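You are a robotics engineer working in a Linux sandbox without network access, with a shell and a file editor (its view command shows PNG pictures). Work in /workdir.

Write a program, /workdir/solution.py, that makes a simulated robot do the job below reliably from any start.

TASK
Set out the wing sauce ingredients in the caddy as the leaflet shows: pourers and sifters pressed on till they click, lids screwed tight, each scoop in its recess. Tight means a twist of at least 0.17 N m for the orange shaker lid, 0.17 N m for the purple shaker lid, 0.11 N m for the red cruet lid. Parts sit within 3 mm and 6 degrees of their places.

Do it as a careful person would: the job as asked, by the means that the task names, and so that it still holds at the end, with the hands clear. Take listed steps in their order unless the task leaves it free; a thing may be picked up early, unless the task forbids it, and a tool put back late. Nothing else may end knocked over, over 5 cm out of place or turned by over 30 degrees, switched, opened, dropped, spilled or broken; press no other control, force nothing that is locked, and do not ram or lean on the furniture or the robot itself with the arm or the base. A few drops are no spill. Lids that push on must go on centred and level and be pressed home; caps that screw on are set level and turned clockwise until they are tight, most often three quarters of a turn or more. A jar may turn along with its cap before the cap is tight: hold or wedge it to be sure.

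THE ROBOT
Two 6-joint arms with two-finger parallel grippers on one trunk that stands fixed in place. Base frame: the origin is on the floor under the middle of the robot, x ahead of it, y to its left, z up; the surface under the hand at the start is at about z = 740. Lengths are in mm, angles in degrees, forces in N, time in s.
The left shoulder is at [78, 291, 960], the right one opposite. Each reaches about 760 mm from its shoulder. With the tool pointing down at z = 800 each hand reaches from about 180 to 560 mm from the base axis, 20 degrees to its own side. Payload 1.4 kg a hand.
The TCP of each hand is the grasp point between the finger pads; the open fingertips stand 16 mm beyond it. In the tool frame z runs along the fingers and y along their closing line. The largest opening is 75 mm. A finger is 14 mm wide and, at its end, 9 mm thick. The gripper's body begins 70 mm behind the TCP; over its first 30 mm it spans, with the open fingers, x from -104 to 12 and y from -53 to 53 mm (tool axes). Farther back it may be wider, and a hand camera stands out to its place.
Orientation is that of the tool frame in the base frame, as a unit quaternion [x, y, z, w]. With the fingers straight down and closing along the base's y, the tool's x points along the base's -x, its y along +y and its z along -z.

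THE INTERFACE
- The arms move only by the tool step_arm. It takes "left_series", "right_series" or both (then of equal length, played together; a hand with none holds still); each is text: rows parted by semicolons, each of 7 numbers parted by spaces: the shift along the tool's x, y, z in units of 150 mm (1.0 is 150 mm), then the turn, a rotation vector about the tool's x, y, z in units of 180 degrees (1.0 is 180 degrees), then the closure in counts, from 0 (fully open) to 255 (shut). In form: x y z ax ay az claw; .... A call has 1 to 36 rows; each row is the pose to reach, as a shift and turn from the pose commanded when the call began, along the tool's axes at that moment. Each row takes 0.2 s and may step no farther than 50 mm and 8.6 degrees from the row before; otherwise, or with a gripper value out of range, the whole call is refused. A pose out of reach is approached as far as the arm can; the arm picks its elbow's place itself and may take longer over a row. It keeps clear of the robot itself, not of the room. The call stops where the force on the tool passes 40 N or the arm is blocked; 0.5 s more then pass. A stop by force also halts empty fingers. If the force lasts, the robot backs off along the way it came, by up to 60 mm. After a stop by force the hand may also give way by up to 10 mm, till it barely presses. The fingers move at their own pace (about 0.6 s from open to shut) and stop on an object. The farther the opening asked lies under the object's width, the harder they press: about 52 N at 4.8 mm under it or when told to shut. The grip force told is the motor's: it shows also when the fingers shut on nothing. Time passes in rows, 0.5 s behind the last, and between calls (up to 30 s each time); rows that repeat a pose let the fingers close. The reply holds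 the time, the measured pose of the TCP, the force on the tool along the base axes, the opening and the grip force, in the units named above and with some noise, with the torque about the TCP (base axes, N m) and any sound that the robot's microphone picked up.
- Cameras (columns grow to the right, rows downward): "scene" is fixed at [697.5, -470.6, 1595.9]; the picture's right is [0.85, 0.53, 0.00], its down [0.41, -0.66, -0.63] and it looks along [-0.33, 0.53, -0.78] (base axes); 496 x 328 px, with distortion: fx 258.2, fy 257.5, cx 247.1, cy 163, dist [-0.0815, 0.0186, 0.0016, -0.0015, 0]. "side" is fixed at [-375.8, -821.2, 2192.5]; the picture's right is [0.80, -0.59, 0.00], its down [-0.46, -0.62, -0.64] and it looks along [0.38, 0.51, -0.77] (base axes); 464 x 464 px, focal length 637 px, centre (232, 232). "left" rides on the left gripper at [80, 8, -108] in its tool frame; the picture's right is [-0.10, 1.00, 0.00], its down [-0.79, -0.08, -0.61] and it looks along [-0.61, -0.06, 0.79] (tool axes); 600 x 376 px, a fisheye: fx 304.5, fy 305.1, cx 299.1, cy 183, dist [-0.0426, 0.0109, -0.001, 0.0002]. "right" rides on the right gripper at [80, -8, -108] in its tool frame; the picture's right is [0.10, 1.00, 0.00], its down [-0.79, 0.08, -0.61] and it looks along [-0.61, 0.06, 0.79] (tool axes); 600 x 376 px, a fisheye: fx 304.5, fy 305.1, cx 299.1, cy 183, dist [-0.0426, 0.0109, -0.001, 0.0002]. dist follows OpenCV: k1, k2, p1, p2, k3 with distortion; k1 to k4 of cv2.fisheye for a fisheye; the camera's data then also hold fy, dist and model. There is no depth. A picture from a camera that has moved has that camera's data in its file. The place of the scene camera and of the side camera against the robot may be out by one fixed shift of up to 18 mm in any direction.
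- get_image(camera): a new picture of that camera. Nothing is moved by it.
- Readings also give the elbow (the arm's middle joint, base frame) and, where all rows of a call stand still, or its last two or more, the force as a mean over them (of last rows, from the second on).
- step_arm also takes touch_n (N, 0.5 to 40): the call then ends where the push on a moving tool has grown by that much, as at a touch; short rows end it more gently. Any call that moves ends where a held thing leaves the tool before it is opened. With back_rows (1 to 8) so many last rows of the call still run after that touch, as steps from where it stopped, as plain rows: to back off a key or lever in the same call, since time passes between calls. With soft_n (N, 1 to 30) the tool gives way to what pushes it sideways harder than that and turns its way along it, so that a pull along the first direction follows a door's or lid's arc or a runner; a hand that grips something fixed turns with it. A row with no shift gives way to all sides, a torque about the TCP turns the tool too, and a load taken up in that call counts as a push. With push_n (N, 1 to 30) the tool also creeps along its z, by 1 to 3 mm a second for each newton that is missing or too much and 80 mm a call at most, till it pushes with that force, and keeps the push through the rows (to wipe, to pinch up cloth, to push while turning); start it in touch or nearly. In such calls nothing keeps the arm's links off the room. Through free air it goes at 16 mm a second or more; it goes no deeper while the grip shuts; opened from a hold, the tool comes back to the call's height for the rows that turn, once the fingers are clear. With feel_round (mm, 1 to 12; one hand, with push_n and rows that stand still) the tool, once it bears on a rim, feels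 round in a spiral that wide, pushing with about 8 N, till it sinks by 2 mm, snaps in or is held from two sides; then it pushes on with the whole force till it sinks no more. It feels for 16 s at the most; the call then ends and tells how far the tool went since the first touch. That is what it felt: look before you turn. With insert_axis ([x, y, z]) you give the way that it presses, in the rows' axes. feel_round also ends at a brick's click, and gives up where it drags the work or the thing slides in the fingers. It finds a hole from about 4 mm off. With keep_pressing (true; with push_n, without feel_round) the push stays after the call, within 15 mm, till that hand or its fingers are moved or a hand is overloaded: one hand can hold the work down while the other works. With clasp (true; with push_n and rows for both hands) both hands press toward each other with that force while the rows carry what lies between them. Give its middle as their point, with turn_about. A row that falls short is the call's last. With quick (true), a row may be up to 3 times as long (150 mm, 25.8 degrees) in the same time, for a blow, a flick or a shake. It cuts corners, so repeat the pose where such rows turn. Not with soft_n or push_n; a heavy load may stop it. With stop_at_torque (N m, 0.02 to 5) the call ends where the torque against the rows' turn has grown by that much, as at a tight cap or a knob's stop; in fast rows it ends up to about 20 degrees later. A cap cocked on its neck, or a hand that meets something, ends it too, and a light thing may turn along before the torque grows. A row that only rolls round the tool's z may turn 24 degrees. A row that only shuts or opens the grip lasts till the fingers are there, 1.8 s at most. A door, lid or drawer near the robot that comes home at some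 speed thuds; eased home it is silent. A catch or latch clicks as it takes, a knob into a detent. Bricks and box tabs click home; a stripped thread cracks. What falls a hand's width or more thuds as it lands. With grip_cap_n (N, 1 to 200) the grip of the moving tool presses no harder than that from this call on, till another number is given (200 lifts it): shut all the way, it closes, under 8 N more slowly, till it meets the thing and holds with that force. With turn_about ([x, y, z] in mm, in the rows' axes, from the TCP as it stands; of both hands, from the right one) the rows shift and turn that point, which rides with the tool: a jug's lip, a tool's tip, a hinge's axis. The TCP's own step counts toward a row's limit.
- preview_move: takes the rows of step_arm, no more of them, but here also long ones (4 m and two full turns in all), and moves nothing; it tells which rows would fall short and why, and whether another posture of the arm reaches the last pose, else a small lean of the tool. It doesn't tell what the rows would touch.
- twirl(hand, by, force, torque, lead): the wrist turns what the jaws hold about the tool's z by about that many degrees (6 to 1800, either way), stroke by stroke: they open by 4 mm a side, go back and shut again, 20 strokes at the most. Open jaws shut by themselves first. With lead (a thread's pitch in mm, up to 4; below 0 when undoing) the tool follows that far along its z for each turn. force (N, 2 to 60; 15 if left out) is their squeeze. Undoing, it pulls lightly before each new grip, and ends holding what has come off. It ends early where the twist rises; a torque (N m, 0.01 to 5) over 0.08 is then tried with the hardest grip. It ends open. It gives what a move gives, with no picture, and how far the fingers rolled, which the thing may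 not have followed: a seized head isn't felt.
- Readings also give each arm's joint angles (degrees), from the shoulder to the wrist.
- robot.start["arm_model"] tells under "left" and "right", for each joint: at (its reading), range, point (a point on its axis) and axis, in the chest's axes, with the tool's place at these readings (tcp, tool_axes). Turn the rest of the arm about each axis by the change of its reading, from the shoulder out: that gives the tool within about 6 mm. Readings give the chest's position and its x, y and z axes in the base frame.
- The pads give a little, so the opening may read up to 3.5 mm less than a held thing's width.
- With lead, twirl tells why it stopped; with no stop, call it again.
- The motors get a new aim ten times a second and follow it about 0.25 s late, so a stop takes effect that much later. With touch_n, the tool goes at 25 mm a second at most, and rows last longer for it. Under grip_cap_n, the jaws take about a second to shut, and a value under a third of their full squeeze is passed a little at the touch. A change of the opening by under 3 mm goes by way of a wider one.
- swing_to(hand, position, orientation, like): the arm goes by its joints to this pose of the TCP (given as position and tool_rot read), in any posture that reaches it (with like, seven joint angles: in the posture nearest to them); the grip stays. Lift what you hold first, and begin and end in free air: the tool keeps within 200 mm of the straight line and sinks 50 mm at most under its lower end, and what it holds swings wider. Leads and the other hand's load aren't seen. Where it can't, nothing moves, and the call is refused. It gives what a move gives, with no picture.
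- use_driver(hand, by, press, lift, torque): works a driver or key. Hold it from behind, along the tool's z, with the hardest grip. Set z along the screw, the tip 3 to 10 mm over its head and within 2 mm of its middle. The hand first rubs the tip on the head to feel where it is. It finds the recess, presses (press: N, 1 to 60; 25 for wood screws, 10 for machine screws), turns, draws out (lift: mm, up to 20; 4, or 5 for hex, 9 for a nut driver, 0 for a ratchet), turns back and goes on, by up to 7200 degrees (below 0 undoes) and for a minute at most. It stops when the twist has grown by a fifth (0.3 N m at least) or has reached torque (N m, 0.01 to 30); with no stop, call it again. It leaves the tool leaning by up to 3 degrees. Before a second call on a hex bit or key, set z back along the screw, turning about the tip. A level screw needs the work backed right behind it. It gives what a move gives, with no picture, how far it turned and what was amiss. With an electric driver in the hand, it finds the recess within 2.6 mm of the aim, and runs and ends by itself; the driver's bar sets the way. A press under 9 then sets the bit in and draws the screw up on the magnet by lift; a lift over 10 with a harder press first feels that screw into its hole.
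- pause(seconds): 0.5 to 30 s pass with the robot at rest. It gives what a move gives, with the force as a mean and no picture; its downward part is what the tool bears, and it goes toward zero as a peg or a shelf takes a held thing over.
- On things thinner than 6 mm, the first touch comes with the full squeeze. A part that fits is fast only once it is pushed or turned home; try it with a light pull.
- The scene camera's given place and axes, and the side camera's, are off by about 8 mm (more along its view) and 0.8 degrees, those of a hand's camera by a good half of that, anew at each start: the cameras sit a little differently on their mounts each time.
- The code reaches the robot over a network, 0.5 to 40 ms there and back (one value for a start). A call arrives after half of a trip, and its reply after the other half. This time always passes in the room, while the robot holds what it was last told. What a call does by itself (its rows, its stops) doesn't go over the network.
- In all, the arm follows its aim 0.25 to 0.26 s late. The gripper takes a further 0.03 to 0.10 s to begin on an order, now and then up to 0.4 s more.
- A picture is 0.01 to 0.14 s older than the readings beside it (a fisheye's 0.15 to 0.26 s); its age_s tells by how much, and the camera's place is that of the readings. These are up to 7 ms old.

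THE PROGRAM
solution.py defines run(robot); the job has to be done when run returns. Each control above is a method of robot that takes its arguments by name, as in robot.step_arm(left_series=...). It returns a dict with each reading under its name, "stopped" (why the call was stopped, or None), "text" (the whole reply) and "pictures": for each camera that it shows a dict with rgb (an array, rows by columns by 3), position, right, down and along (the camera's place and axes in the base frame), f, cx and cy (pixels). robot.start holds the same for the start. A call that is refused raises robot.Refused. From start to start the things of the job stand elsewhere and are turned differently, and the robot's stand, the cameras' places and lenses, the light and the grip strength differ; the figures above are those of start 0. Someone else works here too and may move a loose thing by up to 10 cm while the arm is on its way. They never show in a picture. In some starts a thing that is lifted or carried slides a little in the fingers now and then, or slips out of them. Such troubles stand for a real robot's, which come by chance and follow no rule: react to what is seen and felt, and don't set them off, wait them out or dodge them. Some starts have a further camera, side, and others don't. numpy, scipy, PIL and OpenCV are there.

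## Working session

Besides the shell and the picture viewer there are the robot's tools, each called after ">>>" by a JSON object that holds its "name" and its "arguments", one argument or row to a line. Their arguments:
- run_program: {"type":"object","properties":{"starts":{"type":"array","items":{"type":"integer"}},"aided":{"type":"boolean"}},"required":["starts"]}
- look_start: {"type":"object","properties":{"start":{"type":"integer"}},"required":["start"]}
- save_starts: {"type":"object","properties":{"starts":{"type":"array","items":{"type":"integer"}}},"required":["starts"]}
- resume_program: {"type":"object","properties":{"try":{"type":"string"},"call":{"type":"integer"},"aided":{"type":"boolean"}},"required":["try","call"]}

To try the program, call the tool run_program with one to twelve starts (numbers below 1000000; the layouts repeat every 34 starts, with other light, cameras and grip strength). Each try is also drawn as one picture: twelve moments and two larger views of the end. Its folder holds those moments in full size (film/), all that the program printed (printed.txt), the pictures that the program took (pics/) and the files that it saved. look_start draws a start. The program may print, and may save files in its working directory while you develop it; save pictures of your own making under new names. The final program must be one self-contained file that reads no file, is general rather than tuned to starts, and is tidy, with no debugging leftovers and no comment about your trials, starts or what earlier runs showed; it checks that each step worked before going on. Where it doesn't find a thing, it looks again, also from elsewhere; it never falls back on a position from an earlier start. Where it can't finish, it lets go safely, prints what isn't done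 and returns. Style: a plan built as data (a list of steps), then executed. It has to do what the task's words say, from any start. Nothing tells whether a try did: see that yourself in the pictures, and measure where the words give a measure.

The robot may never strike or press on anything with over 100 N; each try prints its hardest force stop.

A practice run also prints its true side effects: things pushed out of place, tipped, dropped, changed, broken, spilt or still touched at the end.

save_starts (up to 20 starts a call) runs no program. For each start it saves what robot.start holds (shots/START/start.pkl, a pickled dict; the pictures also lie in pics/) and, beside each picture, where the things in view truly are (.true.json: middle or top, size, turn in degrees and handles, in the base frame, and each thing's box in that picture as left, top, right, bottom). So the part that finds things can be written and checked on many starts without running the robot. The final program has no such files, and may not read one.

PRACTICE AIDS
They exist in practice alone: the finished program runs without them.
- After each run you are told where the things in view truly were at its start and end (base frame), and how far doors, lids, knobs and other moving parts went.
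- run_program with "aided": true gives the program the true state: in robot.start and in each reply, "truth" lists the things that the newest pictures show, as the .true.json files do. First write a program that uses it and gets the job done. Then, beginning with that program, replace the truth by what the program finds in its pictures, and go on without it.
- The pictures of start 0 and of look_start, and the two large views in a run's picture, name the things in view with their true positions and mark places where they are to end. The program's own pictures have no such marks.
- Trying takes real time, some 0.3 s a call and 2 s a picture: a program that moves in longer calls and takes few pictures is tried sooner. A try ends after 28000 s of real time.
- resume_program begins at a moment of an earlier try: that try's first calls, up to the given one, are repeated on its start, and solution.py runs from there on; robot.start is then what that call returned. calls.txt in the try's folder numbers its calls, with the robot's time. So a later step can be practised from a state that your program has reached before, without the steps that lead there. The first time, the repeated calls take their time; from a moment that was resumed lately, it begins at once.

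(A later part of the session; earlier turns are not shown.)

>>> {"name": "run_program", "arguments": {
  "starts": [62,67,79,57,78,51,52,54,55,56,63,66],
  "aided": true
}}

```text
start 62: the program ran to its end; ended at 1755 s after 945 calls; force stops 0; side effects: none; picture: runs/037_start62/film.png
truly, at the start (base frame, mm): bamboo caddy middle [350.0, 60.0, 757.0], turned -90.0 degrees; soy cruet middle [413.0, 414.0, 805.0], turned 1.0 degrees; vinegar cruet middle [308.0, 333.0, 807.0], turned 94.0 degrees; ginger shaker middle [521.0, 82.0, 784.0], turned -90.0 degrees; garlic shaker middle [289.0, 494.0, 791.0], turned -147.0 degrees; maple cruet middle [512.0, 205.0, 804.0], turned 58.0 degrees; half tablespoon scoop middle [292.0, -308.0, 752.0], turned -76.0 degrees; half teaspoon scoop middle [312.0, -225.0, 752.0], turned -79.0 degrees; teaspoon scoop middle [197.0, -3.0, 748.0], turned 17.0 degrees; tablespoon scoop middle [275.0, -414.0, 750.0], turned -73.0 degrees; blue pourer middle [493.0, -82.0, 754.0], turned 114.0 degrees; beige pourer middle [563.0, -389.0, 754.0], turned 61.0 degrees; yellow sifter middle [441.0, -245.0, 749.0], turned -61.0 degrees; orange shaker lid middle [464.0, -348.0, 754.0], turned -41.0 degrees; white sifter middle [565.0, -303.0, 745.0], turned -37.0 degrees; purple shaker lid middle [470.0, -179.0, 754.0], turned -90.0 degrees
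truly, at the end (base frame, mm): bamboo caddy middle [350.0, 60.0, 757.0], turned -90.0 degrees; soy cruet middle [424.0, 187.0, 811.0], turned -40.0 degrees; vinegar cruet middle [424.0, 123.0, 813.0], turned 44.0 degrees; ginger shaker middle [425.0, 62.0, 794.0], turned -92.0 degrees; garlic shaker middle [423.0, -4.0, 797.0], turned 88.0 degrees; maple cruet middle [425.0, -70.0, 814.0], turned -2.0 degrees; half tablespoon scoop middle [305.0, 123.0, 761.0], turned -89.0 degrees; half teaspoon scoop middle [302.0, 62.0, 761.0], turned -89.0 degrees; teaspoon scoop middle [303.0, -3.0, 761.0], turned -90.0 degrees; tablespoon scoop middle [306.0, -68.0, 763.0], turned -90.0 degrees; blue pourer middle [424.0, 187.0, 876.0], turned -166.0 degrees; beige pourer middle [424.0, 123.0, 880.0], turned 136.0 degrees; yellow sifter middle [425.0, 62.0, 836.0], turned -33.0 degrees; orange shaker lid middle [425.0, 62.0, 835.0], turned 47.0 degrees; white sifter middle [423.0, -4.0, 842.0], turned 36.0 degrees; purple shaker lid middle [423.0, -4.0, 841.0], turned -156.0 degrees
soy -1 0 0 y0 t0|vinegar 1 0 0 y0 t0|ginger 1 1 0 y-2 t0|garlic 1 -1 0 y-2 t0|maple 1 1 0 y-2 t0|blue -1 0 0 y0 t0|beige 1 0 0 y0 t0|yellow 1 1 0 y0 t0|white 1 -1 0 y0 t0|purple 1 -1 -3 y0 t0|orange 1 1 -3 y0 t0|hTB 0 -1 0 y1 t0|hts 0 -2 0 y1 t0|ts 0 -2 0 y0 t0|TB -1 -2 0 y0 t0|
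The caddy is set out.
LEFT [] calls 945 cpu 392

start 67: the program ran to its end; ended at 2100 s after 1086 calls; force stops 0; side effects: none; picture: runs/037_start67/film.png
truly, at the start (base frame, mm): bamboo caddy middle [496.0, 181.0, 757.0], turned 166.0 degrees; soy cruet middle [322.0, 520.0, 801.0], turned 0.0 degrees; vinegar cruet middle [596.0, 573.0, 807.0], turned -140.0 degrees; ginger shaker middle [437.0, 411.0, 788.0], turned 141.0 degrees; garlic shaker middle [692.0, 429.0, 787.0], turned 174.0 degrees; maple cruet middle [546.0, 411.0, 808.0], turned -102.0 degrees; half tablespoon scoop middle [437.0, -73.0, 752.0], turned -90.0 degrees; half teaspoon scoop middle [462.0, -143.0, 752.0], turned -78.0 degrees; teaspoon scoop middle [480.0, -289.0, 748.0], turned 92.0 degrees; tablespoon scoop middle [715.0, -150.0, 750.0], turned 142.0 degrees; blue pourer middle [630.0, -81.0, 758.0], turned 71.0 degrees; beige pourer middle [416.0, -10.0, 754.0], turned -167.0 degrees; yellow sifter middle [369.0, -123.0, 749.0], turned 7.0 degrees; orange shaker lid middle [716.0, -279.0, 750.0], turned -51.0 degrees; white sifter middle [498.0, -213.0, 749.0], turned -23.0 degrees; purple shaker lid middle [617.0, -158.0, 754.0], turned -107.0 degrees
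truly, at the end (base frame, mm): bamboo caddy middle [496.0, 181.0, 757.0], turned 166.0 degrees; soy cruet middle [601.0, 80.0, 811.0], turned -64.0 degrees; vinegar cruet middle [540.0, 94.0, 813.0], turned 162.0 degrees; ginger shaker middle [481.0, 109.0, 794.0], turned 74.0 degrees; garlic shaker middle [416.0, 124.0, 797.0], turned 164.0 degrees; maple cruet middle [353.0, 140.0, 814.0], turned -106.0 degrees; half tablespoon scoop middle [569.0, 211.0, 761.0], turned 166.0 degrees; half teaspoon scoop middle [511.0, 225.0, 761.0], turned 166.0 degrees; teaspoon scoop middle [445.0, 242.0, 761.0], turned 166.0 degrees; tablespoon scoop middle [381.0, 255.0, 763.0], turned 165.0 degrees; blue pourer middle [601.0, 80.0, 876.0], turned 127.0 degrees; beige pourer middle [540.0, 94.0, 880.0], turned 161.0 degrees; yellow sifter middle [481.0, 109.0, 836.0], turned -1.0 degrees; orange shaker lid middle [481.0, 109.0, 835.0], turned -139.0 degrees; white sifter middle [416.0, 124.0, 842.0], turned -20.0 degrees; purple shaker lid middle [416.0, 124.0, 841.0], turned -175.0 degrees
soy 0 -2 0 y0 t0|vinegar 0 0 0 y-0 t0|ginger 0 -1 0 y-2 t0|garlic 1 0 0 y-2 t0|maple 0 0 0 y-2 t0|blue 0 -2 0 y0 t0|beige 0 0 0 y0 t0|yellow 0 -1 0 y0 t0|white 1 0 0 y0 t0|purple 1 0 -3 y0 t0|orange 0 -1 -3 y0 t0|hTB 0 -2 0 y0 t0|hts -1 0 0 y0 t0|ts 1 -2 0 y0 t0|TB 1 -2 0 y-1 t3|
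garlic shaker: it is no longer under the hand
beige pourer: it does not go in
The caddy is set out.
LEFT [] calls 1086 cpu 385

start 79: the program ran to its end; ended at 2370 s after 1159 calls; force stops 0; side effects: none; picture: runs/037_start79/film.png
truly, at the start (base frame, mm): bamboo caddy middle [332.0, 169.0, 757.0], turned -91.0 degrees; soy cruet middle [504.0, 237.0, 801.0], turned -17.0 degrees; vinegar cruet middle [378.0, 427.0, 807.0], turned -167.0 degrees; ginger shaker middle [381.0, 554.0, 788.0], turned -73.0 degrees; garlic shaker middle [330.0, 650.0, 787.0], turned 69.0 degrees; maple cruet middle [637.0, 451.0, 804.0], turned -36.0 degrees; half tablespoon scoop middle [287.0, -73.0, 752.0], turned -90.0 degrees; half teaspoon scoop middle [457.0, -317.0, 748.0], turned 80.0 degrees; teaspoon scoop middle [286.0, -127.0, 752.0], turned -90.0 degrees; tablespoon scoop middle [289.0, -215.0, 754.0], turned 38.0 degrees; blue pourer middle [205.0, -297.0, 754.0], turned -160.0 degrees; beige pourer middle [173.0, -63.0, 754.0], turned -177.0 degrees; yellow sifter middle [402.0, -157.0, 749.0], turned -136.0 degrees; orange shaker lid middle [548.0, -170.0, 750.0], turned -61.0 degrees; white sifter middle [428.0, -74.0, 749.0], turned 0.0 degrees; purple shaker lid middle [566.0, -97.0, 750.0], turned -85.0 degrees
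truly, at the end (base frame, mm): bamboo caddy middle [332.0, 169.0, 757.0], turned -91.0 degrees; soy cruet middle [407.0, 294.0, 811.0], turned -7.0 degrees; vinegar cruet middle [407.0, 233.0, 813.0], turned 133.0 degrees; ginger shaker middle [405.0, 172.0, 794.0], turned -93.0 degrees; garlic shaker middle [406.0, 106.0, 797.0], turned -2.0 degrees; maple cruet middle [404.0, 40.0, 814.0], turned -94.0 degrees; half tablespoon scoop middle [287.0, 234.0, 761.0], turned -90.0 degrees; half teaspoon scoop middle [284.0, 174.0, 761.0], turned -91.0 degrees; teaspoon scoop middle [285.0, 106.0, 761.0], turned -91.0 degrees; tablespoon scoop middle [286.0, 40.0, 763.0], turned -91.0 degrees; blue pourer middle [407.0, 294.0, 876.0], turned -36.0 degrees; beige pourer middle [173.0, -63.0, 754.0], turned -177.0 degrees; yellow sifter middle [405.0, 172.0, 836.0], turned -158.0 degrees; orange shaker lid middle [405.0, 172.0, 835.0], turned -106.0 degrees; white sifter middle [406.0, 106.0, 842.0], turned -31.0 degrees; purple shaker lid middle [406.0, 106.0, 841.0], turned -177.0 degrees
soy 0 -1 0 y0 t0|vinegar -1 0 0 y0 t0|ginger -1 -1 0 y-2 t0|garlic -1 1 0 y-1 t0|maple -1 0 0 y-3 t0|blue 0 -1 0 y0 t0|yellow -1 -1 0 y0 t0|white -1 1 0 y-0 t0|purple -1 1 -3 y0 t0|orange -1 -1 -3 y0 t0|hTB -1 -2 0 y1 t0|hts -1 -2 0 y0 t0|ts 1 -1 0 y0 t0|TB 1 -1 0 y0 t0|
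beige pourer: it is not where it was
beige pourer: it is nowhere in sight
beige pourer: no hand can bring it there
teaspoon scoop: it does not go in
teaspoon scoop: it does not go in
beige pourer: no hand can bring it there
beige pourer: no hand can bring it there
Not done: beige pourer
LEFT ['beige'] calls 1159 cpu 421

start 57: the program ran to its end; ended at 1558 s after 859 calls; force stops 0; side effects: none; picture: runs/037_start57/film.png
truly, at the start (base frame, mm): bamboo caddy middle [344.0, 29.0, 757.0], turned -91.0 degrees; soy cruet middle [508.0, 165.0, 801.0], turned -109.0 degrees; vinegar cruet middle [387.0, 307.0, 807.0], turned -113.0 degrees; ginger shaker middle [378.0, 442.0, 788.0], turned 126.0 degrees; garlic shaker middle [288.0, 357.0, 791.0], turned 176.0 degrees; maple cruet middle [260.0, 442.0, 808.0], turned 103.0 degrees; half tablespoon scoop middle [570.0, -301.0, 748.0], turned -178.0 degrees; half teaspoon scoop middle [562.0, -443.0, 748.0], turned -58.0 degrees; teaspoon scoop middle [269.0, -282.0, 752.0], turned -91.0 degrees; tablespoon scoop middle [328.0, -340.0, 754.0], turned -89.0 degrees; blue pourer middle [518.0, -142.0, 754.0], turned 151.0 degrees; beige pourer middle [183.0, -124.0, 754.0], turned -36.0 degrees; yellow sifter middle [304.0, -217.0, 749.0], turned -121.0 degrees; orange shaker lid middle [453.0, -325.0, 754.0], turned -91.0 degrees; white sifter middle [506.0, 7.0, 745.0], turned 139.0 degrees; purple shaker lid middle [454.0, -237.0, 754.0], turned -91.0 degrees
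truly, at the end (base frame, mm): bamboo caddy middle [344.0, 29.0, 757.0], turned -91.0 degrees; soy cruet middle [418.0, 153.0, 811.0], turned -110.0 degrees; vinegar cruet middle [419.0, 93.0, 813.0], turned -149.0 degrees; ginger shaker middle [418.0, 30.0, 794.0], turned 87.0 degrees; garlic shaker middle [417.0, -36.0, 797.0], turned 178.0 degrees; maple cruet middle [416.0, -101.0, 814.0], turned -3.0 degrees; half tablespoon scoop middle [298.0, 94.0, 761.0], turned -91.0 degrees; half teaspoon scoop middle [295.0, 33.0, 761.0], turned -91.0 degrees; teaspoon scoop middle [297.0, -33.0, 761.0], turned -90.0 degrees; tablespoon scoop middle [298.0, -99.0, 763.0], turned -90.0 degrees; blue pourer middle [418.0, 153.0, 876.0], turned 156.0 degrees; beige pourer middle [419.0, 93.0, 880.0], turned -142.0 degrees; yellow sifter middle [418.0, 30.0, 836.0], turned -124.0 degrees; orange shaker lid middle [418.0, 30.0, 835.0], turned -95.0 degrees; white sifter middle [417.0, -36.0, 842.0], turned 106.0 degrees; purple shaker lid middle [417.0, -36.0, 841.0], turned -158.0 degrees
soy 1 -2 0 y0 t0|vinegar -1 0 0 y0 t0|ginger 1 0 0 y-2 t0|garlic 1 0 0 y-1 t0|maple 0 0 0 y-2 t0|blue 1 -2 0 y-0 t0|beige -1 0 0 y0 t0|yellow 1 0 0 y0 t0|white 1 0 0 y0 t0|purple 1 0 -3 y0 t0|orange 1 0 -3 y-0 t0|hTB 0 -3 0 y0 t0|hts 0 -3 0 y0 t0|ts -1 -1 0 y1 t0|TB -1 -1 0 y1 t0|
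The caddy is set out.
LEFT [] calls 859 cpu 294

start 78: the program ran to its end; ended at 1635 s after 890 calls; force stops 0; side effects: none; picture: runs/037_start78/film.png
truly, at the start (base frame, mm): bamboo caddy middle [350.0, 210.0, 757.0], turned -90.0 degrees; soy cruet middle [200.0, 325.0, 801.0], turned -149.0 degrees; vinegar cruet middle [343.0, 682.0, 803.0], turned -131.0 degrees; ginger shaker middle [190.0, 96.0, 784.0], turned 118.0 degrees; garlic shaker middle [371.0, 440.0, 791.0], turned -60.0 degrees; maple cruet middle [285.0, 589.0, 808.0], turned -31.0 degrees; half tablespoon scoop middle [527.0, 218.0, 748.0], turned -173.0 degrees; half teaspoon scoop middle [269.0, -171.0, 752.0], turned -102.0 degrees; teaspoon scoop middle [293.0, -63.0, 752.0], turned -102.0 degrees; tablespoon scoop middle [284.0, -119.0, 754.0], turned -102.0 degrees; blue pourer middle [270.0, 12.0, 758.0], turned 63.0 degrees; beige pourer middle [528.0, 95.0, 754.0], turned 127.0 degrees; yellow sifter middle [401.0, -98.0, 749.0], turned -179.0 degrees; orange shaker lid middle [264.0, -239.0, 750.0], turned 40.0 degrees; white sifter middle [573.0, -59.0, 745.0], turned 41.0 degrees; purple shaker lid middle [575.0, -215.0, 750.0], turned 85.0 degrees
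truly, at the end (base frame, mm): bamboo caddy middle [350.0, 210.0, 757.0], turned -90.0 degrees; soy cruet middle [423.0, 335.0, 811.0], turned -104.0 degrees; vinegar cruet middle [424.0, 274.0, 813.0], turned -175.0 degrees; ginger shaker middle [423.0, 213.0, 794.0], turned 178.0 degrees; garlic shaker middle [423.0, 148.0, 797.0], turned -91.0 degrees; maple cruet middle [423.0, 80.0, 814.0], turned -92.0 degrees; half tablespoon scoop middle [305.0, 273.0, 761.0], turned -90.0 degrees; half teaspoon scoop middle [302.0, 213.0, 761.0], turned -90.0 degrees; teaspoon scoop middle [304.0, 147.0, 761.0], turned -89.0 degrees; tablespoon scoop middle [307.0, 80.0, 763.0], turned -90.0 degrees; blue pourer middle [423.0, 335.0, 876.0], turned 169.0 degrees; beige pourer middle [424.0, 274.0, 880.0], turned 153.0 degrees; yellow sifter middle [423.0, 213.0, 836.0], turned 159.0 degrees; orange shaker lid middle [423.0, 213.0, 835.0], turned -18.0 degrees; white sifter middle [423.0, 148.0, 842.0], turned 101.0 degrees; purple shaker lid middle [423.0, 148.0, 841.0], turned 54.0 degrees
soy 1 -1 0 y-0 t0|vinegar 0 0 0 y0 t0|ginger 0 -1 0 y-2 t0|garlic -1 -1 0 y-1 t0|maple 1 -1 0 y-2 t0|blue 1 -1 0 y-0 t0|beige 0 0 0 y0 t0|yellow 0 -1 0 y0 t0|white -1 -1 0 y-0 t0|purple -1 -1 -3 y0 t0|orange 0 -1 -3 y0 t0|hTB 1 -1 0 y0 t0|hts 0 -2 0 y0 t0|ts -1 -1 0 y1 t0|TB 1 -1 0 y0 t2|
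The caddy is set out.
LEFT [] calls 890 cpu 332

start 51: the program ran to its end; ended at 1579 s after 869 calls; force stops 0; side effects: none; picture: runs/037_start51/film.png
truly, at the start (base frame, mm): bamboo caddy middle [337.0, 64.0, 757.0], turned -100.0 degrees; soy cruet middle [373.0, 382.0, 805.0], turned 165.0 degrees; vinegar cruet middle [281.0, 553.0, 803.0], turned 42.0 degrees; ginger shaker middle [525.0, 328.0, 788.0], turned 3.0 degrees; garlic shaker middle [471.0, 418.0, 791.0], turned -29.0 degrees; maple cruet middle [593.0, 430.0, 804.0], turned -59.0 degrees; half tablespoon scoop middle [337.0, -173.0, 752.0], turned -90.0 degrees; half teaspoon scoop middle [275.0, -328.0, 752.0], turned -64.0 degrees; teaspoon scoop middle [621.0, -264.0, 748.0], turned 0.0 degrees; tablespoon scoop middle [352.0, -241.0, 754.0], turned -80.0 degrees; blue pourer middle [358.0, -344.0, 758.0], turned 87.0 degrees; beige pourer middle [570.0, -405.0, 754.0], turned 74.0 degrees; yellow sifter middle [484.0, -410.0, 745.0], turned 77.0 degrees; orange shaker lid middle [322.0, -420.0, 750.0], turned -159.0 degrees; white sifter middle [455.0, -172.0, 749.0], turned -90.0 degrees; purple shaker lid middle [561.0, -9.0, 750.0], turned -12.0 degrees
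truly, at the end (base frame, mm): bamboo caddy middle [337.0, 64.0, 757.0], turned -100.0 degrees; soy cruet middle [430.0, 176.0, 811.0], turned 126.0 degrees; vinegar cruet middle [420.0, 115.0, 813.0], turned -57.0 degrees; ginger shaker middle [410.0, 54.0, 794.0], turned -12.0 degrees; garlic shaker middle [399.0, -10.0, 797.0], turned -101.0 degrees; maple cruet middle [389.0, -75.0, 814.0], turned -101.0 degrees; half tablespoon scoop middle [303.0, 134.0, 761.0], turned -99.0 degrees; half teaspoon scoop middle [290.0, 76.0, 761.0], turned -100.0 degrees; teaspoon scoop middle [282.0, 10.0, 761.0], turned -100.0 degrees; tablespoon scoop middle [274.0, -56.0, 763.0], turned -99.0 degrees; blue pourer middle [430.0, 176.0, 876.0], turned -138.0 degrees; beige pourer middle [420.0, 115.0, 880.0], turned 180.0 degrees; yellow sifter middle [410.0, 54.0, 836.0], turned -135.0 degrees; orange shaker lid middle [410.0, 54.0, 835.0], turned -111.0 degrees; white sifter middle [399.0, -10.0, 842.0], turned -101.0 degrees; purple shaker lid middle [399.0, -10.0, 841.0], turned -82.0 degrees
soy -1 -2 0 y0 t0|vinegar -1 -1 0 y0 t0|ginger 0 -1 0 y-2 t0|garlic -1 0 0 y-1 t0|maple -1 1 0 y-1 t0|blue -1 -2 0 y0 t0|beige -1 -1 0 y-0 t0|yellow 0 -1 0 y0 t0|white -1 0 0 y-0 t0|purple -1 0 -3 y0 t0|orange 0 -1 -3 y-0 t0|hTB 0 -1 0 y1 t0|hts -1 -2 0 y0 t0|ts 0 1 0 y0 t0|TB -1 1 0 y1 t0|
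The caddy is set out.
LEFT [] calls 869 cpu 306

start 52: the program ran to its end; ended at 2921 s after 1501 calls; force stops 0; side effects: none; picture: runs/037_start52/film.png
truly, at the start (base frame, mm): bamboo caddy middle [400.0, 160.0, 757.0], turned -90.0 degrees; soy cruet middle [475.0, 662.0, 801.0], turned -52.0 degrees; vinegar cruet middle [465.0, 402.0, 807.0], turned 7.0 degrees; ginger shaker middle [238.0, 138.0, 784.0], turned -157.0 degrees; garlic shaker middle [496.0, 481.0, 791.0], turned -169.0 degrees; maple cruet middle [613.0, 452.0, 804.0], turned 123.0 degrees; half tablespoon scoop middle [322.0, -313.0, 748.0], turned 105.0 degrees; half teaspoon scoop middle [217.0, -55.0, 748.0], turned -177.0 degrees; teaspoon scoop middle [489.0, -294.0, 751.0], turned 126.0 degrees; tablespoon scoop middle [363.0, -203.0, 754.0], turned 179.0 degrees; blue pourer middle [603.0, -279.0, 754.0], turned 129.0 degrees; beige pourer middle [245.0, 57.0, 754.0], turned -26.0 degrees; yellow sifter middle [424.0, -118.0, 749.0], turned 147.0 degrees; orange shaker lid middle [623.0, -202.0, 750.0], turned -134.0 degrees; white sifter middle [529.0, -88.0, 749.0], turned -77.0 degrees; purple shaker lid middle [555.0, 174.0, 750.0], turned 69.0 degrees
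truly, at the end (base frame, mm): bamboo caddy middle [400.0, 160.0, 757.0], turned -90.0 degrees; soy cruet middle [473.0, 287.0, 811.0], turned -92.0 degrees; vinegar cruet middle [475.0, 224.0, 813.0], turned -36.0 degrees; ginger shaker middle [475.0, 164.0, 794.0], turned -92.0 degrees; garlic shaker middle [474.0, 98.0, 797.0], turned 88.0 degrees; maple cruet middle [475.0, 31.0, 814.0], turned 88.0 degrees; half tablespoon scoop middle [390.0, 206.0, 766.0], turned -128.0 degrees; half teaspoon scoop middle [355.0, 166.0, 764.0], turned -93.0 degrees; teaspoon scoop middle [354.0, 97.0, 761.0], turned -90.0 degrees; tablespoon scoop middle [358.0, 31.0, 763.0], turned -90.0 degrees; blue pourer middle [473.0, 287.0, 876.0], turned -136.0 degrees; beige pourer middle [475.0, 224.0, 880.0], turned 39.0 degrees; yellow sifter middle [475.0, 164.0, 836.0], turned 125.0 degrees; orange shaker lid middle [475.0, 164.0, 835.0], turned -176.0 degrees; white sifter middle [474.0, 98.0, 842.0], turned -29.0 degrees; purple shaker lid middle [474.0, 98.0, 841.0], turned -82.0 degrees
soy -1 -1 0 y-0 t0|vinegar 0 1 0 y0 t0|ginger -1 1 0 y-2 t0|garlic -1 0 0 y-2 t0|maple 0 1 0 y-2 t0|blue -1 -1 0 y-0 t0|beige 0 1 0 y0 t0|yellow -1 1 0 y0 t0|white -1 0 0 y0 t0|purple -1 0 -3 y-0 t0|orange -1 1 -3 y0 t0|ts 0 -1 0 y0 t0|TB 0 0 0 y0 t0|
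vinegar cruet: stopped in row 7 (left hand): the held thing left the tool; the commanded pose is now the measu
half teaspoon scoop: the hand met something
half teaspoon scoop: the hand met something
half teaspoon scoop: it does not sit right
half teaspoon scoop: the hand met something
half teaspoon scoop: it does not sit right
half teaspoon scoop: it does not go in
half teaspoon scoop: it does not sit right
half tablespoon scoop: it has not stayed in its recess
half teaspoon scoop: the grip missed
half teaspoon scoop: the hand met something
half teaspoon scoop: no hold is free
half teaspoon scoop: it is no longer under the hand
half teaspoon scoop: the hand met something
LEFT ['hts', 'hTB'] calls 1501 cpu 621

start 54: the program ran to its end; ended at 2582 s after 1320 calls; force stops 0; side effects: none; picture: runs/037_start54/film.png
truly, at the start (base frame, mm): bamboo caddy middle [431.0, 163.0, 757.0], turned -79.0 degrees; soy cruet middle [476.0, 491.0, 805.0], turned 16.0 degrees; vinegar cruet middle [414.0, 542.0, 807.0], turned 93.0 degrees; ginger shaker middle [613.0, 173.0, 784.0], turned -117.0 degrees; garlic shaker middle [560.0, 661.0, 787.0], turned 20.0 degrees; maple cruet middle [359.0, 437.0, 808.0], turned -77.0 degrees; half tablespoon scoop middle [387.0, -73.0, 752.0], turned -90.0 degrees; half teaspoon scoop middle [385.0, -237.0, 752.0], turned -90.0 degrees; teaspoon scoop middle [487.0, -302.0, 748.0], turned -74.0 degrees; tablespoon scoop middle [389.0, -183.0, 754.0], turned -90.0 degrees; blue pourer middle [659.0, -88.0, 754.0], turned -138.0 degrees; beige pourer middle [513.0, -181.0, 758.0], turned 87.0 degrees; yellow sifter middle [321.0, -307.0, 745.0], turned -19.0 degrees; orange shaker lid middle [598.0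, -299.0, 750.0], turned 16.0 degrees; white sifter middle [674.0, -164.0, 745.0], turned -163.0 degrees; purple shaker lid middle [618.0, 96.0, 750.0], turned 89.0 degrees
truly, at the end (base frame, mm): bamboo caddy middle [431.0, 163.0, 757.0], turned -79.0 degrees; soy cruet middle [480.0, 301.0, 811.0], turned -1.0 degrees; vinegar cruet middle [492.0, 240.0, 813.0], turned 33.0 degrees; ginger shaker middle [587.0, 83.0, 761.0], turned -179.0 degrees; garlic shaker middle [516.0, 116.0, 797.0], turned -81.0 degrees; maple cruet middle [528.0, 50.0, 814.0], turned -171.0 degrees; half tablespoon scoop middle [375.0, 218.0, 761.0], turned -79.0 degrees; half teaspoon scoop middle [383.0, 157.0, 761.0], turned -79.0 degrees; teaspoon scoop middle [396.0, 93.0, 761.0], turned -79.0 degrees; tablespoon scoop middle [411.0, 27.0, 763.0], turned -79.0 degrees; blue pourer middle [480.0, 301.0, 876.0], turned -59.0 degrees; beige pourer middle [492.0, 240.0, 880.0], turned 136.0 degrees; yellow sifter middle [588.0, 41.0, 761.0], turned -180.0 degrees; orange shaker lid middle [502.0, 180.0, 778.0], turned 150.0 degrees; white sifter middle [516.0, 116.0, 843.0], turned 84.0 degrees; purple shaker lid middle [516.0, 116.0, 841.0], turned 10.0 degrees
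soy 0 0 0 y0 t0|vinegar 0 0 0 y-0 t0|ginger 111 64 -33 y-10 t90|garlic -1 0 0 y-2 t0|maple 0 -1 0 y-2 t0|blue 0 0 0 y-0 t0|beige 0 0 0 y0 t0|yellow 153 57 -75 y0 t90|white -1 0 1 y0 t0|purple -1 0 -3 y0 t0|hTB -1 0 0 y0 t0|hts 0 -2 0 y0 t0|ts -1 -2 0 y0 t0|TB 1 -3 0 y0 t0|
orange shaker lid: a pose is out of reach
orange shaker lid: it does not go in
orange shaker lid: it is not where it was
orange shaker lid: it is nowhere in sight
purple shaker lid: a finger stands on something
purple shaker lid: a finger stands on something
orange shaker lid: it is nowhere in sight
orange shaker lid: it is nowhere in sight
Not done: orange shaker lid
LEFT ['orange'] calls 1320 cpu 484

start 55: the program ran to its end; ended at 1597 s after 854 calls; force stops 0; side effects: none; picture: runs/037_start55/film.png
truly, at the start (base frame, mm): bamboo caddy middle [400.0, 110.0, 757.0], turned -90.0 degrees; soy cruet middle [390.0, 408.0, 805.0], turned 152.0 degrees; vinegar cruet middle [359.0, 519.0, 807.0], turned 173.0 degrees; ginger shaker middle [250.0, 234.0, 784.0], turned -16.0 degrees; garlic shaker middle [437.0, 506.0, 791.0], turned 73.0 degrees; maple cruet middle [517.0, 421.0, 808.0], turned -68.0 degrees; half tablespoon scoop middle [337.0, -123.0, 752.0], turned -90.0 degrees; half teaspoon scoop middle [335.0, -287.0, 752.0], turned -90.0 degrees; teaspoon scoop middle [336.0, -177.0, 752.0], turned -90.0 degrees; tablespoon scoop middle [339.0, -233.0, 754.0], turned -90.0 degrees; blue pourer middle [545.0, -361.0, 754.0], turned -78.0 degrees; beige pourer middle [470.0, -201.0, 758.0], turned 106.0 degrees; yellow sifter middle [452.0, -377.0, 745.0], turned 117.0 degrees; orange shaker lid middle [615.0, -311.0, 750.0], turned 9.0 degrees;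 white sifter middle [576.0, 88.0, 745.0], turned 2.0 degrees; purple shaker lid middle [242.0, -48.0, 750.0], turned -34.0 degrees
truly, at the end (base frame, mm): bamboo caddy middle [400.0, 110.0, 757.0], turned -90.0 degrees; soy cruet middle [474.0, 236.0, 811.0], turned 122.0 degrees; vinegar cruet middle [474.0, 173.0, 813.0], turned 98.0 degrees; ginger shaker middle [473.0, 114.0, 794.0], turned -2.0 degrees; garlic shaker middle [473.0, 48.0, 797.0], turned -2.0 degrees; maple cruet middle [474.0, -19.0, 814.0], turned -92.0 degrees; half tablespoon scoop middle [356.0, 175.0, 761.0], turned -90.0 degrees; half teaspoon scoop middle [353.0, 114.0, 761.0], turned -90.0 degrees; teaspoon scoop middle [352.0, 47.0, 761.0], turned -90.0 degrees; tablespoon scoop middle [357.0, -19.0, 763.0], turned -90.0 degrees; blue pourer middle [474.0, 236.0, 876.0], turned -22.0 degrees; beige pourer middle [474.0, 173.0, 880.0], turned 152.0 degrees; yellow sifter middle [473.0, 114.0, 836.0], turned -165.0 degrees; orange shaker lid middle [473.0, 114.0, 835.0], turned -12.0 degrees; white sifter middle [473.0, 48.0, 842.0], turned 1.0 degrees; purple shaker lid middle [473.0, 48.0, 841.0], turned -121.0 degrees
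soy 0 0 0 y0 t0|vinegar 1 0 0 y0 t0|ginger -1 -1 0 y-2 t0|garlic -1 -1 0 y-2 t0|maple 0 0 0 y-2 t0|blue 0 0 0 y0 t0|beige 1 0 0 y0 t0|yellow -1 -1 0 y0 t0|white -1 -1 0 y0 t0|purple -1 -1 -3 y-0 t0|orange -1 -1 -3 y0 t0|hTB -1 0 0 y0 t0|hts -1 -1 0 y0 t0|ts 0 -3 0 y0 t0|TB 0 -1 0 y0 t0|
The caddy is set out.
LEFT [] calls 854 cpu 294

start 56: the program ran to its end; ended at 1913 s after 1026 calls; force stops 0; side effects: none; picture: runs/037_start56/film.png
truly, at the start (base frame, mm): bamboo caddy middle [450.0, 60.0, 757.0], turned -90.0 degrees; soy cruet middle [598.0, 177.0, 801.0], turned -5.0 degrees; vinegar cruet middle [461.0, 393.0, 807.0], turned -107.0 degrees; ginger shaker middle [478.0, 308.0, 788.0], turned 23.0 degrees; garlic shaker middle [578.0, 448.0, 791.0], turned -117.0 degrees; maple cruet middle [497.0, 587.0, 804.0], turned -148.0 degrees; half tablespoon scoop middle [387.0, -173.0, 752.0], turned -90.0 degrees; half teaspoon scoop middle [534.0, -395.0, 748.0], turned -98.0 degrees; teaspoon scoop middle [284.0, 82.0, 748.0], turned 159.0 degrees; tablespoon scoop middle [367.0, -323.0, 754.0], turned 50.0 degrees; blue pourer middle [601.0, -91.0, 754.0], turned 125.0 degrees; beige pourer middle [672.0, -355.0, 754.0], turned -164.0 degrees; yellow sifter middle [418.0, -417.0, 745.0], turned -55.0 degrees; orange shaker lid middle [570.0, -267.0, 754.0], turned -90.0 degrees; white sifter middle [669.0, -229.0, 745.0], turned 147.0 degrees; purple shaker lid middle [570.0, -179.0, 754.0], turned -90.0 degrees
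truly, at the end (base frame, mm): bamboo caddy middle [450.0, 60.0, 757.0], turned -90.0 degrees; soy cruet middle [525.0, 185.0, 811.0], turned -10.0 degrees; vinegar cruet middle [524.0, 124.0, 813.0], turned -162.0 degrees; ginger shaker middle [525.0, 64.0, 794.0], turned -2.0 degrees; garlic shaker middle [524.0, -2.0, 797.0], turned 179.0 degrees; maple cruet middle [525.0, -68.0, 814.0], turned 178.0 degrees; half tablespoon scoop middle [406.0, 124.0, 761.0], turned -90.0 degrees; half teaspoon scoop middle [403.0, 62.0, 761.0], turned -90.0 degrees; teaspoon scoop middle [404.0, -4.0, 761.0], turned -90.0 degrees; tablespoon scoop middle [408.0, -68.0, 763.0], turned -89.0 degrees; blue pourer middle [525.0, 185.0, 876.0], turned 126.0 degrees; beige pourer middle [524.0, 124.0, 880.0], turned -147.0 degrees; yellow sifter middle [525.0, 64.0, 836.0], turned 60.0 degrees; orange shaker lid middle [525.0, 64.0, 835.0], turned -112.0 degrees; white sifter middle [524.0, -2.0, 842.0], turned -174.0 degrees; purple shaker lid middle [524.0, -2.0, 841.0], turned -163.0 degrees
soy 1 1 0 y0 t0|vinegar 0 0 0 y0 t0|ginger -1 1 0 y-2 t0|garlic -1 0 0 y-1 t0|maple -1 1 0 y-2 t0|blue 1 1 0 y0 t0|beige 0 0 0 y0 t0|yellow -1 1 0 y-0 t0|white -1 0 0 y0 t0|purple -1 0 -3 y-0 t0|orange -1 1 -3 y-0 t0|hTB 0 0 0 y0 t0|hts 1 -1 0 y0 t0|ts 1 -1 0 y0 t0|TB -2 0 0 y1 t2|
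half teaspoon scoop: it does not sit right
The caddy is set out.
LEFT [] calls 1026 cpu 353

start 63: the program ran to its end; ended at 1808 s after 988 calls; force stops 0; side effects: none; picture: runs/037_start63/film.png
truly, at the start (base frame, mm): bamboo caddy middle [450.0, 160.0, 757.0], turned -90.0 degrees; soy cruet middle [656.0, 603.0, 801.0], turned 102.0 degrees; vinegar cruet middle [342.0, 618.0, 803.0], turned 92.0 degrees; ginger shaker middle [298.0, 68.0, 784.0], turned 79.0 degrees; garlic shaker middle [371.0, 516.0, 791.0], turned -15.0 degrees; maple cruet middle [515.0, 403.0, 808.0], turned 88.0 degrees; half tablespoon scoop middle [387.0, -73.0, 752.0], turned -90.0 degrees; half teaspoon scoop middle [507.0, -293.0, 751.0], turned -122.0 degrees; teaspoon scoop middle [386.0, -127.0, 752.0], turned -90.0 degrees; tablespoon scoop middle [664.0, -230.0, 750.0], turned -8.0 degrees; blue pourer middle [333.0, -294.0, 754.0], turned -156.0 degrees; beige pourer middle [618.0, 129.0, 754.0], turned -60.0 degrees; yellow sifter middle [432.0, -179.0, 749.0], turned 108.0 degrees; orange shaker lid middle [617.0, 191.0, 750.0], turned -166.0 degrees; white sifter middle [618.0, 59.0, 745.0], turned 23.0 degrees; purple shaker lid middle [570.0, -79.0, 754.0], turned -90.0 degrees
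truly, at the end (base frame, mm): bamboo caddy middle [450.0, 160.0, 757.0], turned -90.0 degrees; soy cruet middle [524.0, 286.0, 811.0], turned 70.0 degrees; vinegar cruet middle [522.0, 224.0, 813.0], turned 45.0 degrees; ginger shaker middle [523.0, 164.0, 794.0], turned 88.0 degrees; garlic shaker middle [523.0, 98.0, 797.0], turned -91.0 degrees; maple cruet middle [524.0, 31.0, 814.0], turned 88.0 degrees; half tablespoon scoop middle [405.0, 223.0, 761.0], turned -90.0 degrees; half teaspoon scoop middle [404.0, 163.0, 761.0], turned -90.0 degrees; teaspoon scoop middle [403.0, 98.0, 761.0], turned -89.0 degrees; tablespoon scoop middle [406.0, 32.0, 763.0], turned -90.0 degrees; blue pourer middle [524.0, 286.0, 876.0], turned -77.0 degrees; beige pourer middle [522.0, 224.0, 880.0], turned 13.0 degrees; yellow sifter middle [523.0, 164.0, 836.0], turned 99.0 degrees; orange shaker lid middle [523.0, 164.0, 835.0], turned 37.0 degrees; white sifter middle [523.0, 98.0, 842.0], turned -26.0 degrees; purple shaker lid middle [523.0, 98.0, 841.0], turned -172.0 degrees
soy 0 0 0 y0 t0|vinegar 0 -2 0 y0 t0|ginger -1 -1 0 y-2 t0|garlic -1 -1 0 y-1 t0|maple 0 0 0 y-2 t0|blue 0 0 0 y-0 t0|beige 0 -2 0 y0 t0|yellow -1 -1 0 y0 t0|white -1 -1 0 y0 t0|purple -1 -1 -3 y-0 t0|orange -1 -1 -3 y0 t0|hTB 1 -1 0 y0 t0|hts 0 0 0 y0 t0|ts -2 -2 0 y1 t0|TB -1 -2 0 y0 t0|
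half tablespoon scoop: it is not where it was
The caddy is set out.
LEFT [] calls 988 cpu 343

start 66: the program ran to its end; ended at 1913 s after 1014 calls; force stops 0; side effects: none; picture: runs/037_start66/film.png
truly, at the start (base frame, mm): bamboo caddy middle [540.0, 157.0, 757.0], turned -82.0 degrees; soy cruet middle [522.0, 568.0, 805.0], turned 35.0 degrees; vinegar cruet middle [491.0, 401.0, 807.0], turned -119.0 degrees; ginger shaker middle [415.0, 410.0, 788.0], turned -90.0 degrees; garlic shaker middle [414.0, 506.0, 791.0], turned 42.0 degrees; maple cruet middle [633.0, 451.0, 808.0], turned 17.0 degrees; half tablespoon scoop middle [317.0, -41.0, 748.0], turned -173.0 degrees; half teaspoon scoop middle [454.0, -280.0, 752.0], turned -149.0 degrees; teaspoon scoop middle [456.0, -94.0, 752.0], turned 27.0 degrees; tablespoon scoop middle [439.0, -183.0, 754.0], turned -90.0 degrees; blue pourer middle [637.0, -203.0, 758.0], turned 60.0 degrees; beige pourer middle [721.0, -262.0, 754.0], turned -1.0 degrees; yellow sifter middle [543.0, -323.0, 745.0], turned -107.0 degrees; orange shaker lid middle [577.0, -117.0, 754.0], turned -60.0 degrees; white sifter middle [322.0, -152.0, 745.0], turned -16.0 degrees; purple shaker lid middle [723.0, -122.0, 750.0], turned 163.0 degrees
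truly, at the end (base frame, mm): bamboo caddy middle [540.0, 157.0, 757.0], turned -82.0 degrees; soy cruet middle [595.0, 293.0, 811.0], turned 2.0 degrees; vinegar cruet middle [606.0, 231.0, 813.0], turned -127.0 degrees; ginger shaker middle [614.0, 171.0, 794.0], turned -82.0 degrees; garlic shaker middle [623.0, 104.0, 797.0], turned 6.0 degrees; maple cruet middle [632.0, 39.0, 814.0], turned 7.0 degrees; half tablespoon scoop middle [488.0, 215.0, 761.0], turned -83.0 degrees; half teaspoon scoop middle [492.0, 154.0, 761.0], turned -82.0 degrees; teaspoon scoop middle [502.0, 88.0, 761.0], turned -82.0 degrees; tablespoon scoop middle [515.0, 22.0, 763.0], turned -82.0 degrees; blue pourer middle [595.0, 293.0, 876.0], turned 141.0 degrees; beige pourer middle [606.0, 231.0, 880.0], turned 39.0 degrees; yellow sifter middle [614.0, 171.0, 836.0], turned 6.0 degrees; orange shaker lid middle [614.0, 171.0, 838.0], turned -70.0 degrees; white sifter middle [623.0, 104.0, 842.0], turned -57.0 degrees; purple shaker lid middle [623.0, 104.0, 841.0], turned 62.0 degrees
soy -1 -1 0 y0 t0|vinegar 0 1 0 y-0 t0|ginger -1 1 0 y0 t0|garlic 1 1 0 y-2 t0|maple 1 0 0 y-1 t0|blue -1 -1 0 y0 t0|beige 0 1 0 y0 t0|yellow -1 1 0 y0 t0|white 1 1 0 y0 t0|purple 1 1 -3 y0 t0|hTB 0 1 0 y-1 t0|hts -1 -2 0 y0 t0|ts 0 -2 0 y0 t0|TB 1 -1 0 y0 t0|
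orange shaker lid: no hand can turn it
orange shaker lid: no hand can turn it
orange shaker lid: no hand can turn it
orange shaker lid: no hand can turn it
Not done: orange shaker lid
LEFT ['orange'] calls 1014 cpu 399
```

```bash
cd /workdir; cat dev/xf.py | head -90; cat f.sh; sed -n '/^def load_ck/,/^def why/p' dev/d.py
```

```text
import json,traceback,contextlib
R=None; CREW=None
def short(n): return n.replace('half ','h').replace('tablespoon','TB').replace('teaspoon','ts').replace(' scoop','').split()[0]
def N(): return R.base+len(R.log)
def say(*a): print(N(),*a,flush=True)
def tcaddy():
    c=R.truth.get('bamboo caddy'); return None if c is None else pose(rz(c['yaw']),[*c['centre'][:2],740])
def tin(n):
    """true frame in the caddy"""
    t=R.truth.get(n)
    if t is None or tcaddy() is None: return None
    F=inverse(tcaddy())@pose(rz(t['yaw']),[*t['centre'][:2],t['centre'][2]-t['size'][2]/2])
    return F@shift(0,t['size'][1]/2-t['size'][0]/2,0) if 'scoop' in n else F
def tstr(n):
    F=tin(n); return 'no truth' if F is None else f"true {F[:3,3].round(1)} yaw {yaw_of(F):.0f} tilt {R.truth[n]['tilt']}"
def hook(owner,name):
    def deco(f):
        old=owner[name] if isinstance(owner,dict) else getattr(owner,name)
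        new=lambda *a,**k: f(old,*a,**k)
        if isinstance(owner,dict): owner[name]=new
        else: setattr(owner,name,new)
    return deco
G=globals()
@hook(Track,'see')
def _(old,s,shot,base,hidden,doubt=None,turns=(0,)):
    before=s.frame; ok=old(s,shot,base,hidden,doubt,turns); ch=twist(inverse(before)@s.frame); F=inverse(CREW.room.caddy)@base@s.frame; T=tin(s.kind.name)
    shot.rec['fits'].append((s.kind.name,inverse(shot.camera)@base@s.frame,s.support,s.shown,ok,inverse(shot.camera)@base@before,R.truth.get(s.kind.name)))
    if doubt is not None or not ok or s.kind.name in CREW.room.seated:
        say(f'   see {short(s.kind.name)} {"ok" if ok else "NO"} sup {s.support:.2f} seen {s.shown:.2f} ch {ch.round(1)} lean {lean_of(F):.1f}',('' if T is None else f'err {(F-T)[:3,3].round(1)}'))
    return ok
@hook(Crew,'see_caddy')
def _(old,s,shot,hidden=None):
    b=inverse(shot.camera)@s.room.caddy; fit=old(s,shot,hidden)
    if fit is not None: shot.rec['fits'].append(('caddy',fit.frame,fit.support,fit.seen,True,b,R.truth.get('bamboo caddy'))); shot.rec['camera']=shot.camera
    if s.surveyed:
        d=twist(inverse(s.room.caddy)@shot.camera@b) if fit else 0
        say('   caddy',('--' if fit is None else f'sup {fit.support:.2f} seen {fit.seen:.2f} surprise {fit.surprise:.1f} d {d.round(1)}'))
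    return fit
@hook(G,'take')
def _(old,crew,name,hand,leaving):
    say('take',short(name),hand); r=old(crew,name,hand,leaving); a=crew.arm
    say('  taken stance',stance_of(hand,a.tool).round(0),'open',a.opening,'in hand',crew.held.frame[:3,3].round(1),'F',a.force.round(1),tstr(name)); return r
@hook(G,'close_on')
def _(old,crew,track,tool_at,rise,width):
    try: return old(crew,track,tool_at,rise,width)
    finally: a=crew.arm; say('  closed off',(apply(a.tool,GRIP_POINT)-apply(tool_at(track.frame),GRIP_POINT)).round(1),'opening',a.opening,'/',width,'F',a.force.round(1))
def _pl(name):
    @hook(Placing,name)
    def _(old,s,*a):
        try: return old(s,*a)
        finally: say(f'  {name} off {twist(inverse(s.room.caddy@s.seat)@s.arm.tool@s.held.frame).round(1)} push {s.arm.push:.1f} heard {s.arm.heard!r} stop {s.arm.stop}',stance_of(s.arm.hand,s.arm.tool)[3:].round(0) if name=='approach' else '',tstr(s.held.kind.name))
for _n in ('approach','descend','tap','press','let_go'): _pl(_n)
@hook(Arm,'stir')
def _(old,a,*b): say('  STIR',b[2:]); return old(a,*b)
@hook(Arm,'bear')
def _(old,a,tool,push,*b,**k):
    r=old(a,tool,push,*b,**k); R.extra.append(('bear',N(),R.tag,a.hand,tool,a.tool,push,a.force,a.moment,a.heard,a.stop,a.opening)); return r
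@hook(G,'leave')
def _(old,crew,step,placing):
    r=old(crew,step,placing); say('  left',np.round(r,1),tstr(step.name),'seat',placing.seat[:3,3].round(1)); return r
@hook(G,'check_seat')
def _(old,crew,shot,name,seat):
    r=old(crew,shot,name,seat); say('  check_seat',short(name),np.round(r[0],1)); return r
@hook(G,'tighten')
def _(old,crew,step):
    n=len(R.extra); checkpoint(R,'tighten '+step.name,(crew,LEFT))
    try: return old(crew,step)
    finally:
        B=[e for e in R.extra[n:] if isinstance(e,tuple) and e[0]=='bear' and e[6]==2]
        say('  twists',' '.join(f'{heading_of(e[5]):.0f}:{e[8][2]:.2f}' for e in B),tstr(step.name))
@hook(G,'persist')
def _(old,crew,action,step,tries):
    R.tag=step.name; n=N(); t=time.process_time()
    if action is not bring_forward: checkpoint(R,'before '+step.name,(crew,LEFT))
    r=old(crew,action,step,tries)
    if N()>n: say('STEP',action.__name__,step.name,r,N()-n,'calls cpu %.0f'%(time.process_time()-t)); R.save()
    if step.name in CFG.get('stop',()) and action is not bring_forward: raise SystemExit
    return r
@hook(Crew,'survey')
def _(old,s):
    old(s); R.extra.append(('state',s.calibration.state,dict(s.calibration.mount)))
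    say('survey',s.calibration.state[-3:].round(0),'trays',len(s.room.trays),'leaf',s.room.leaflet is not None,' '.join(f'{short(n)}:'+('MISSING' if n not in s.room.loose else '?' if tin(n) is None else '%.0f'%norm((inverse(s.room.caddy)@s.room.loose[n]-tin(n))[:2,3])) for n in KINDS),'cpu %.0f'%time.process_time())
    checkpoint(R,'survey',(s,LEFT))
def watch(o,t):
    n=t['name']; d=np.array(t['centre'])-o['centre']
    if CREW is not None and CREW.held is not None and CREW.held.kind.name==n: return
    if norm(d)>3.5 or abs(t['tilt']-o['tilt'])>4 or (n=='bamboo caddy' and norm(d)>1.5): say('  !! MOVED',short(n),d,'to',t['centre'],'yaw',o['yaw'],t['yaw'],'tilt',o['tilt'],t['tilt'])
@hook(Arm,'send')
def _(old,a,rows):
    if N()>CFG.get('calls',1500): raise SystemExit
#!/bin/bash
# f.sh run start lines
sed -n "$3p" /workdir/runs/$(printf %03d $1)_start$2/dev.txt | grep -v '^CK' | sed -e "s/heard '' stop None//; s/  */ /g; s/\[ /[/g; s/\. / /g; s/\.\]/]/g; s/; the commanded pose is now the measured one//" | cut -c1-${4:-170}; echo
def load_ck(run,start,call):
    """(crew,left,truth) of a checkpoint, offline"""
    import types,lib
    m=types.ModuleType('solmod'); m.__dict__.update(vars(lib)); sys.modules['solmod']=m; f=folder(run,start); first=pickle.load(open(f+'/ck/lens.pkl','rb'))
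    class U(pickle.Unpickler):
        def persistent_load(s,p):
            if p=='robot': return None
            if p[0]=='kind': return KINDS[p[1]]
            if p[0]=='step': return replace(next(x for x in PLAN if x.name==p[1]),stage=p[2])
            S=Shot(first[p[1]],p[1]); cover_gripper(S,nominal_mount(p[1])); return S
    (crew,left),truth=U(open(f'{f}/ck/{call}.pkl','rb')).load()
    for k,v in dict(fast=set(),missed=[]).items(): crew.room.__dict__.setdefault(k,v)
    return crew,left,truth
def last_ck(run,start,call): return max(c for c in (int(x.split('/')[-1][:-4]) for x in glob.glob(folder(run,start)+'/ck/[0-9]*.pkl')) if c<=call)
def tool_at_call(L,crew,hand,c):
    r=L['log'][c-1][2]; return crew.calibration.tool(hand,joints_for(hand,pose(Rotation.from_quat(r[hand+'_tool_rot']).as_matrix(),r[hand+'_position'])),0),r
def nearest(room,T,opening,skip=(),k=4):
    balls=hand_balls(opening); out=[]
    items=[('floor%d'%i,x) for i,x in enumerate(room.floors())]+[('rim',x) for x in room.rims()]+[('card',room.card()),('step',(room.caddy,CADDY_BLOCKS[1]))]+[(n,(F,b)) for n,F in room.frames(skip).items() for b in KINDS[n].solids]
    for n,(F,b) in items:
        d=b.distance(apply(inverse(F)@T,balls[:,:3]))-balls[:,3]; out.append((round(d.min(),1),n[:12],balls[d.argmin()].round().tolist()))
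    return sorted(out)[:k]
def why(room,name,F=None,top=6):
```

```bash
cd /workdir && for s in 66 54 79 67 56 63; do echo "== $s"; grep -nE "^[a-z].*: |STOP|MOVED" runs/037_start$s/dev.txt | cut -c1-170 | head -24; done; for s in 62 57 78 51 55; do echo "== $s"; grep -nE "^[a-z].*: |STOP|MOVED" runs/037_start$s/dev.txt | cut -c1-170 | head; done
```

```text
== 66
407:orange shaker lid: no hand can turn it
410:orange shaker lid: no hand can turn it
534:orange shaker lid: no hand can turn it
537:orange shaker lid: no hand can turn it
== 54
235:422   STOP stopped in row 4 (right hand): the arm was blocked; the commanded pose is now the measured one F [-0.4 -0.5 10.4] [506. 170. 851.  14.  48.]
274:480   !! MOVED orange [-3. -2.  0.] to [595.0, -301.0, 750.0] yaw 16.0 16.0 tilt 0 0
285:orange shaker lid: a pose is out of reach
297:518   !! MOVED orange [2. 0. 3.] to [601.0, -303.0, 753.0] yaw -6.0 -6.0 tilt 0 0
380:640   !! MOVED yellow [-2. -4.  0.] to [503.0, 177.0, 837.0] yaw -17.0 -17.0 tilt 1 2
383:643   !! MOVED yellow [3. 2. 0.] to [506.0, 180.0, 837.0] yaw -16.0 -16.0 tilt 1 2
396:orange shaker lid: it does not go in
397:661   !! MOVED ginger [-2. -2. 27.] to [503.0, 177.0, 821.0] yaw -81.0 -81.0 tilt 1 2
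398:661   !! MOVED yellow [-2. -2. 26.] to [504.0, 177.0, 863.0] yaw -16.0 -15.0 tilt 1 2
399:662   !! MOVED ginger [ 85. -94. -60.] to [588.0, 83.0, 761.0] yaw -81.0 -62.0 tilt 2 90
400:662   !! MOVED garlic [ 1. -4.  2.] to [517.0, 111.0, 799.0] yaw -76.0 -79.0 tilt 0 7
401:662   !! MOVED yellow [  84. -136. -102.] to [588.0, 41.0, 761.0] yaw -15.0 -180.0 tilt 2 90
402:662   !! MOVED white [ 2. -9.  4.] to [518.0, 106.0, 846.0] yaw -172.0 171.0 tilt 0 7
403:662   !! MOVED purple [ 37. -25.   0.] to [655.0, 71.0, 750.0] yaw 89.0 120.0 tilt 0 0
427:706   !! MOVED white [-1.  4.  0.] to [517.0, 112.0, 845.0] yaw 171.0 165.0 tilt 5 2
430:709   !! MOVED white [ 0.  4. -1.] to [516.0, 116.0, 843.0] yaw 151.0 147.0 tilt 2 0
439:orange shaker lid: it is not where it was
440:orange shaker lid: it is nowhere in sight
487:purple shaker lid: a finger stands on something
494:purple shaker lid: a finger stands on something
653:orange shaker lid: it is nowhere in sight
654:orange shaker lid: it is nowhere in sight
== 79
147:beige pourer: it is not where it was
148:beige pourer: it is nowhere in sight
149:beige pourer: no hand can bring it there
402:teaspoon scoop: it does not go in
465:teaspoon scoop: it does not go in
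531:beige pourer: no hand can bring it there
532:beige pourer: no hand can bring it there
== 67
94:garlic shaker: it is no longer under the hand
204:beige pourer: it does not go in
495:1025   !! MOVED TB [-1.  4.  1.] to [714.0, -146.0, 751.0] yaw 142.0 151.0 tilt 0 0
== 56
379:half teaspoon scoop: it does not sit right
== 63
345:842   !! MOVED hTB [53. 11.  0.] to [440.0, -62.0, 752.0] yaw -90.0 -89.0 tilt 0 0
348:half tablespoon scoop: it is not where it was
== 62
== 57
30:112   !! MOVED garlic [-8. -4.  0.] to [280.0, 353.0, 791.0] yaw 176.0 -160.0 tilt 0 0
== 78
== 51
== 55
236:420   !! MOVED yellow [ 0. -4. -1.] to [475.0, 112.0, 836.0] yaw -162.0 -162.0 tilt 3 0
```

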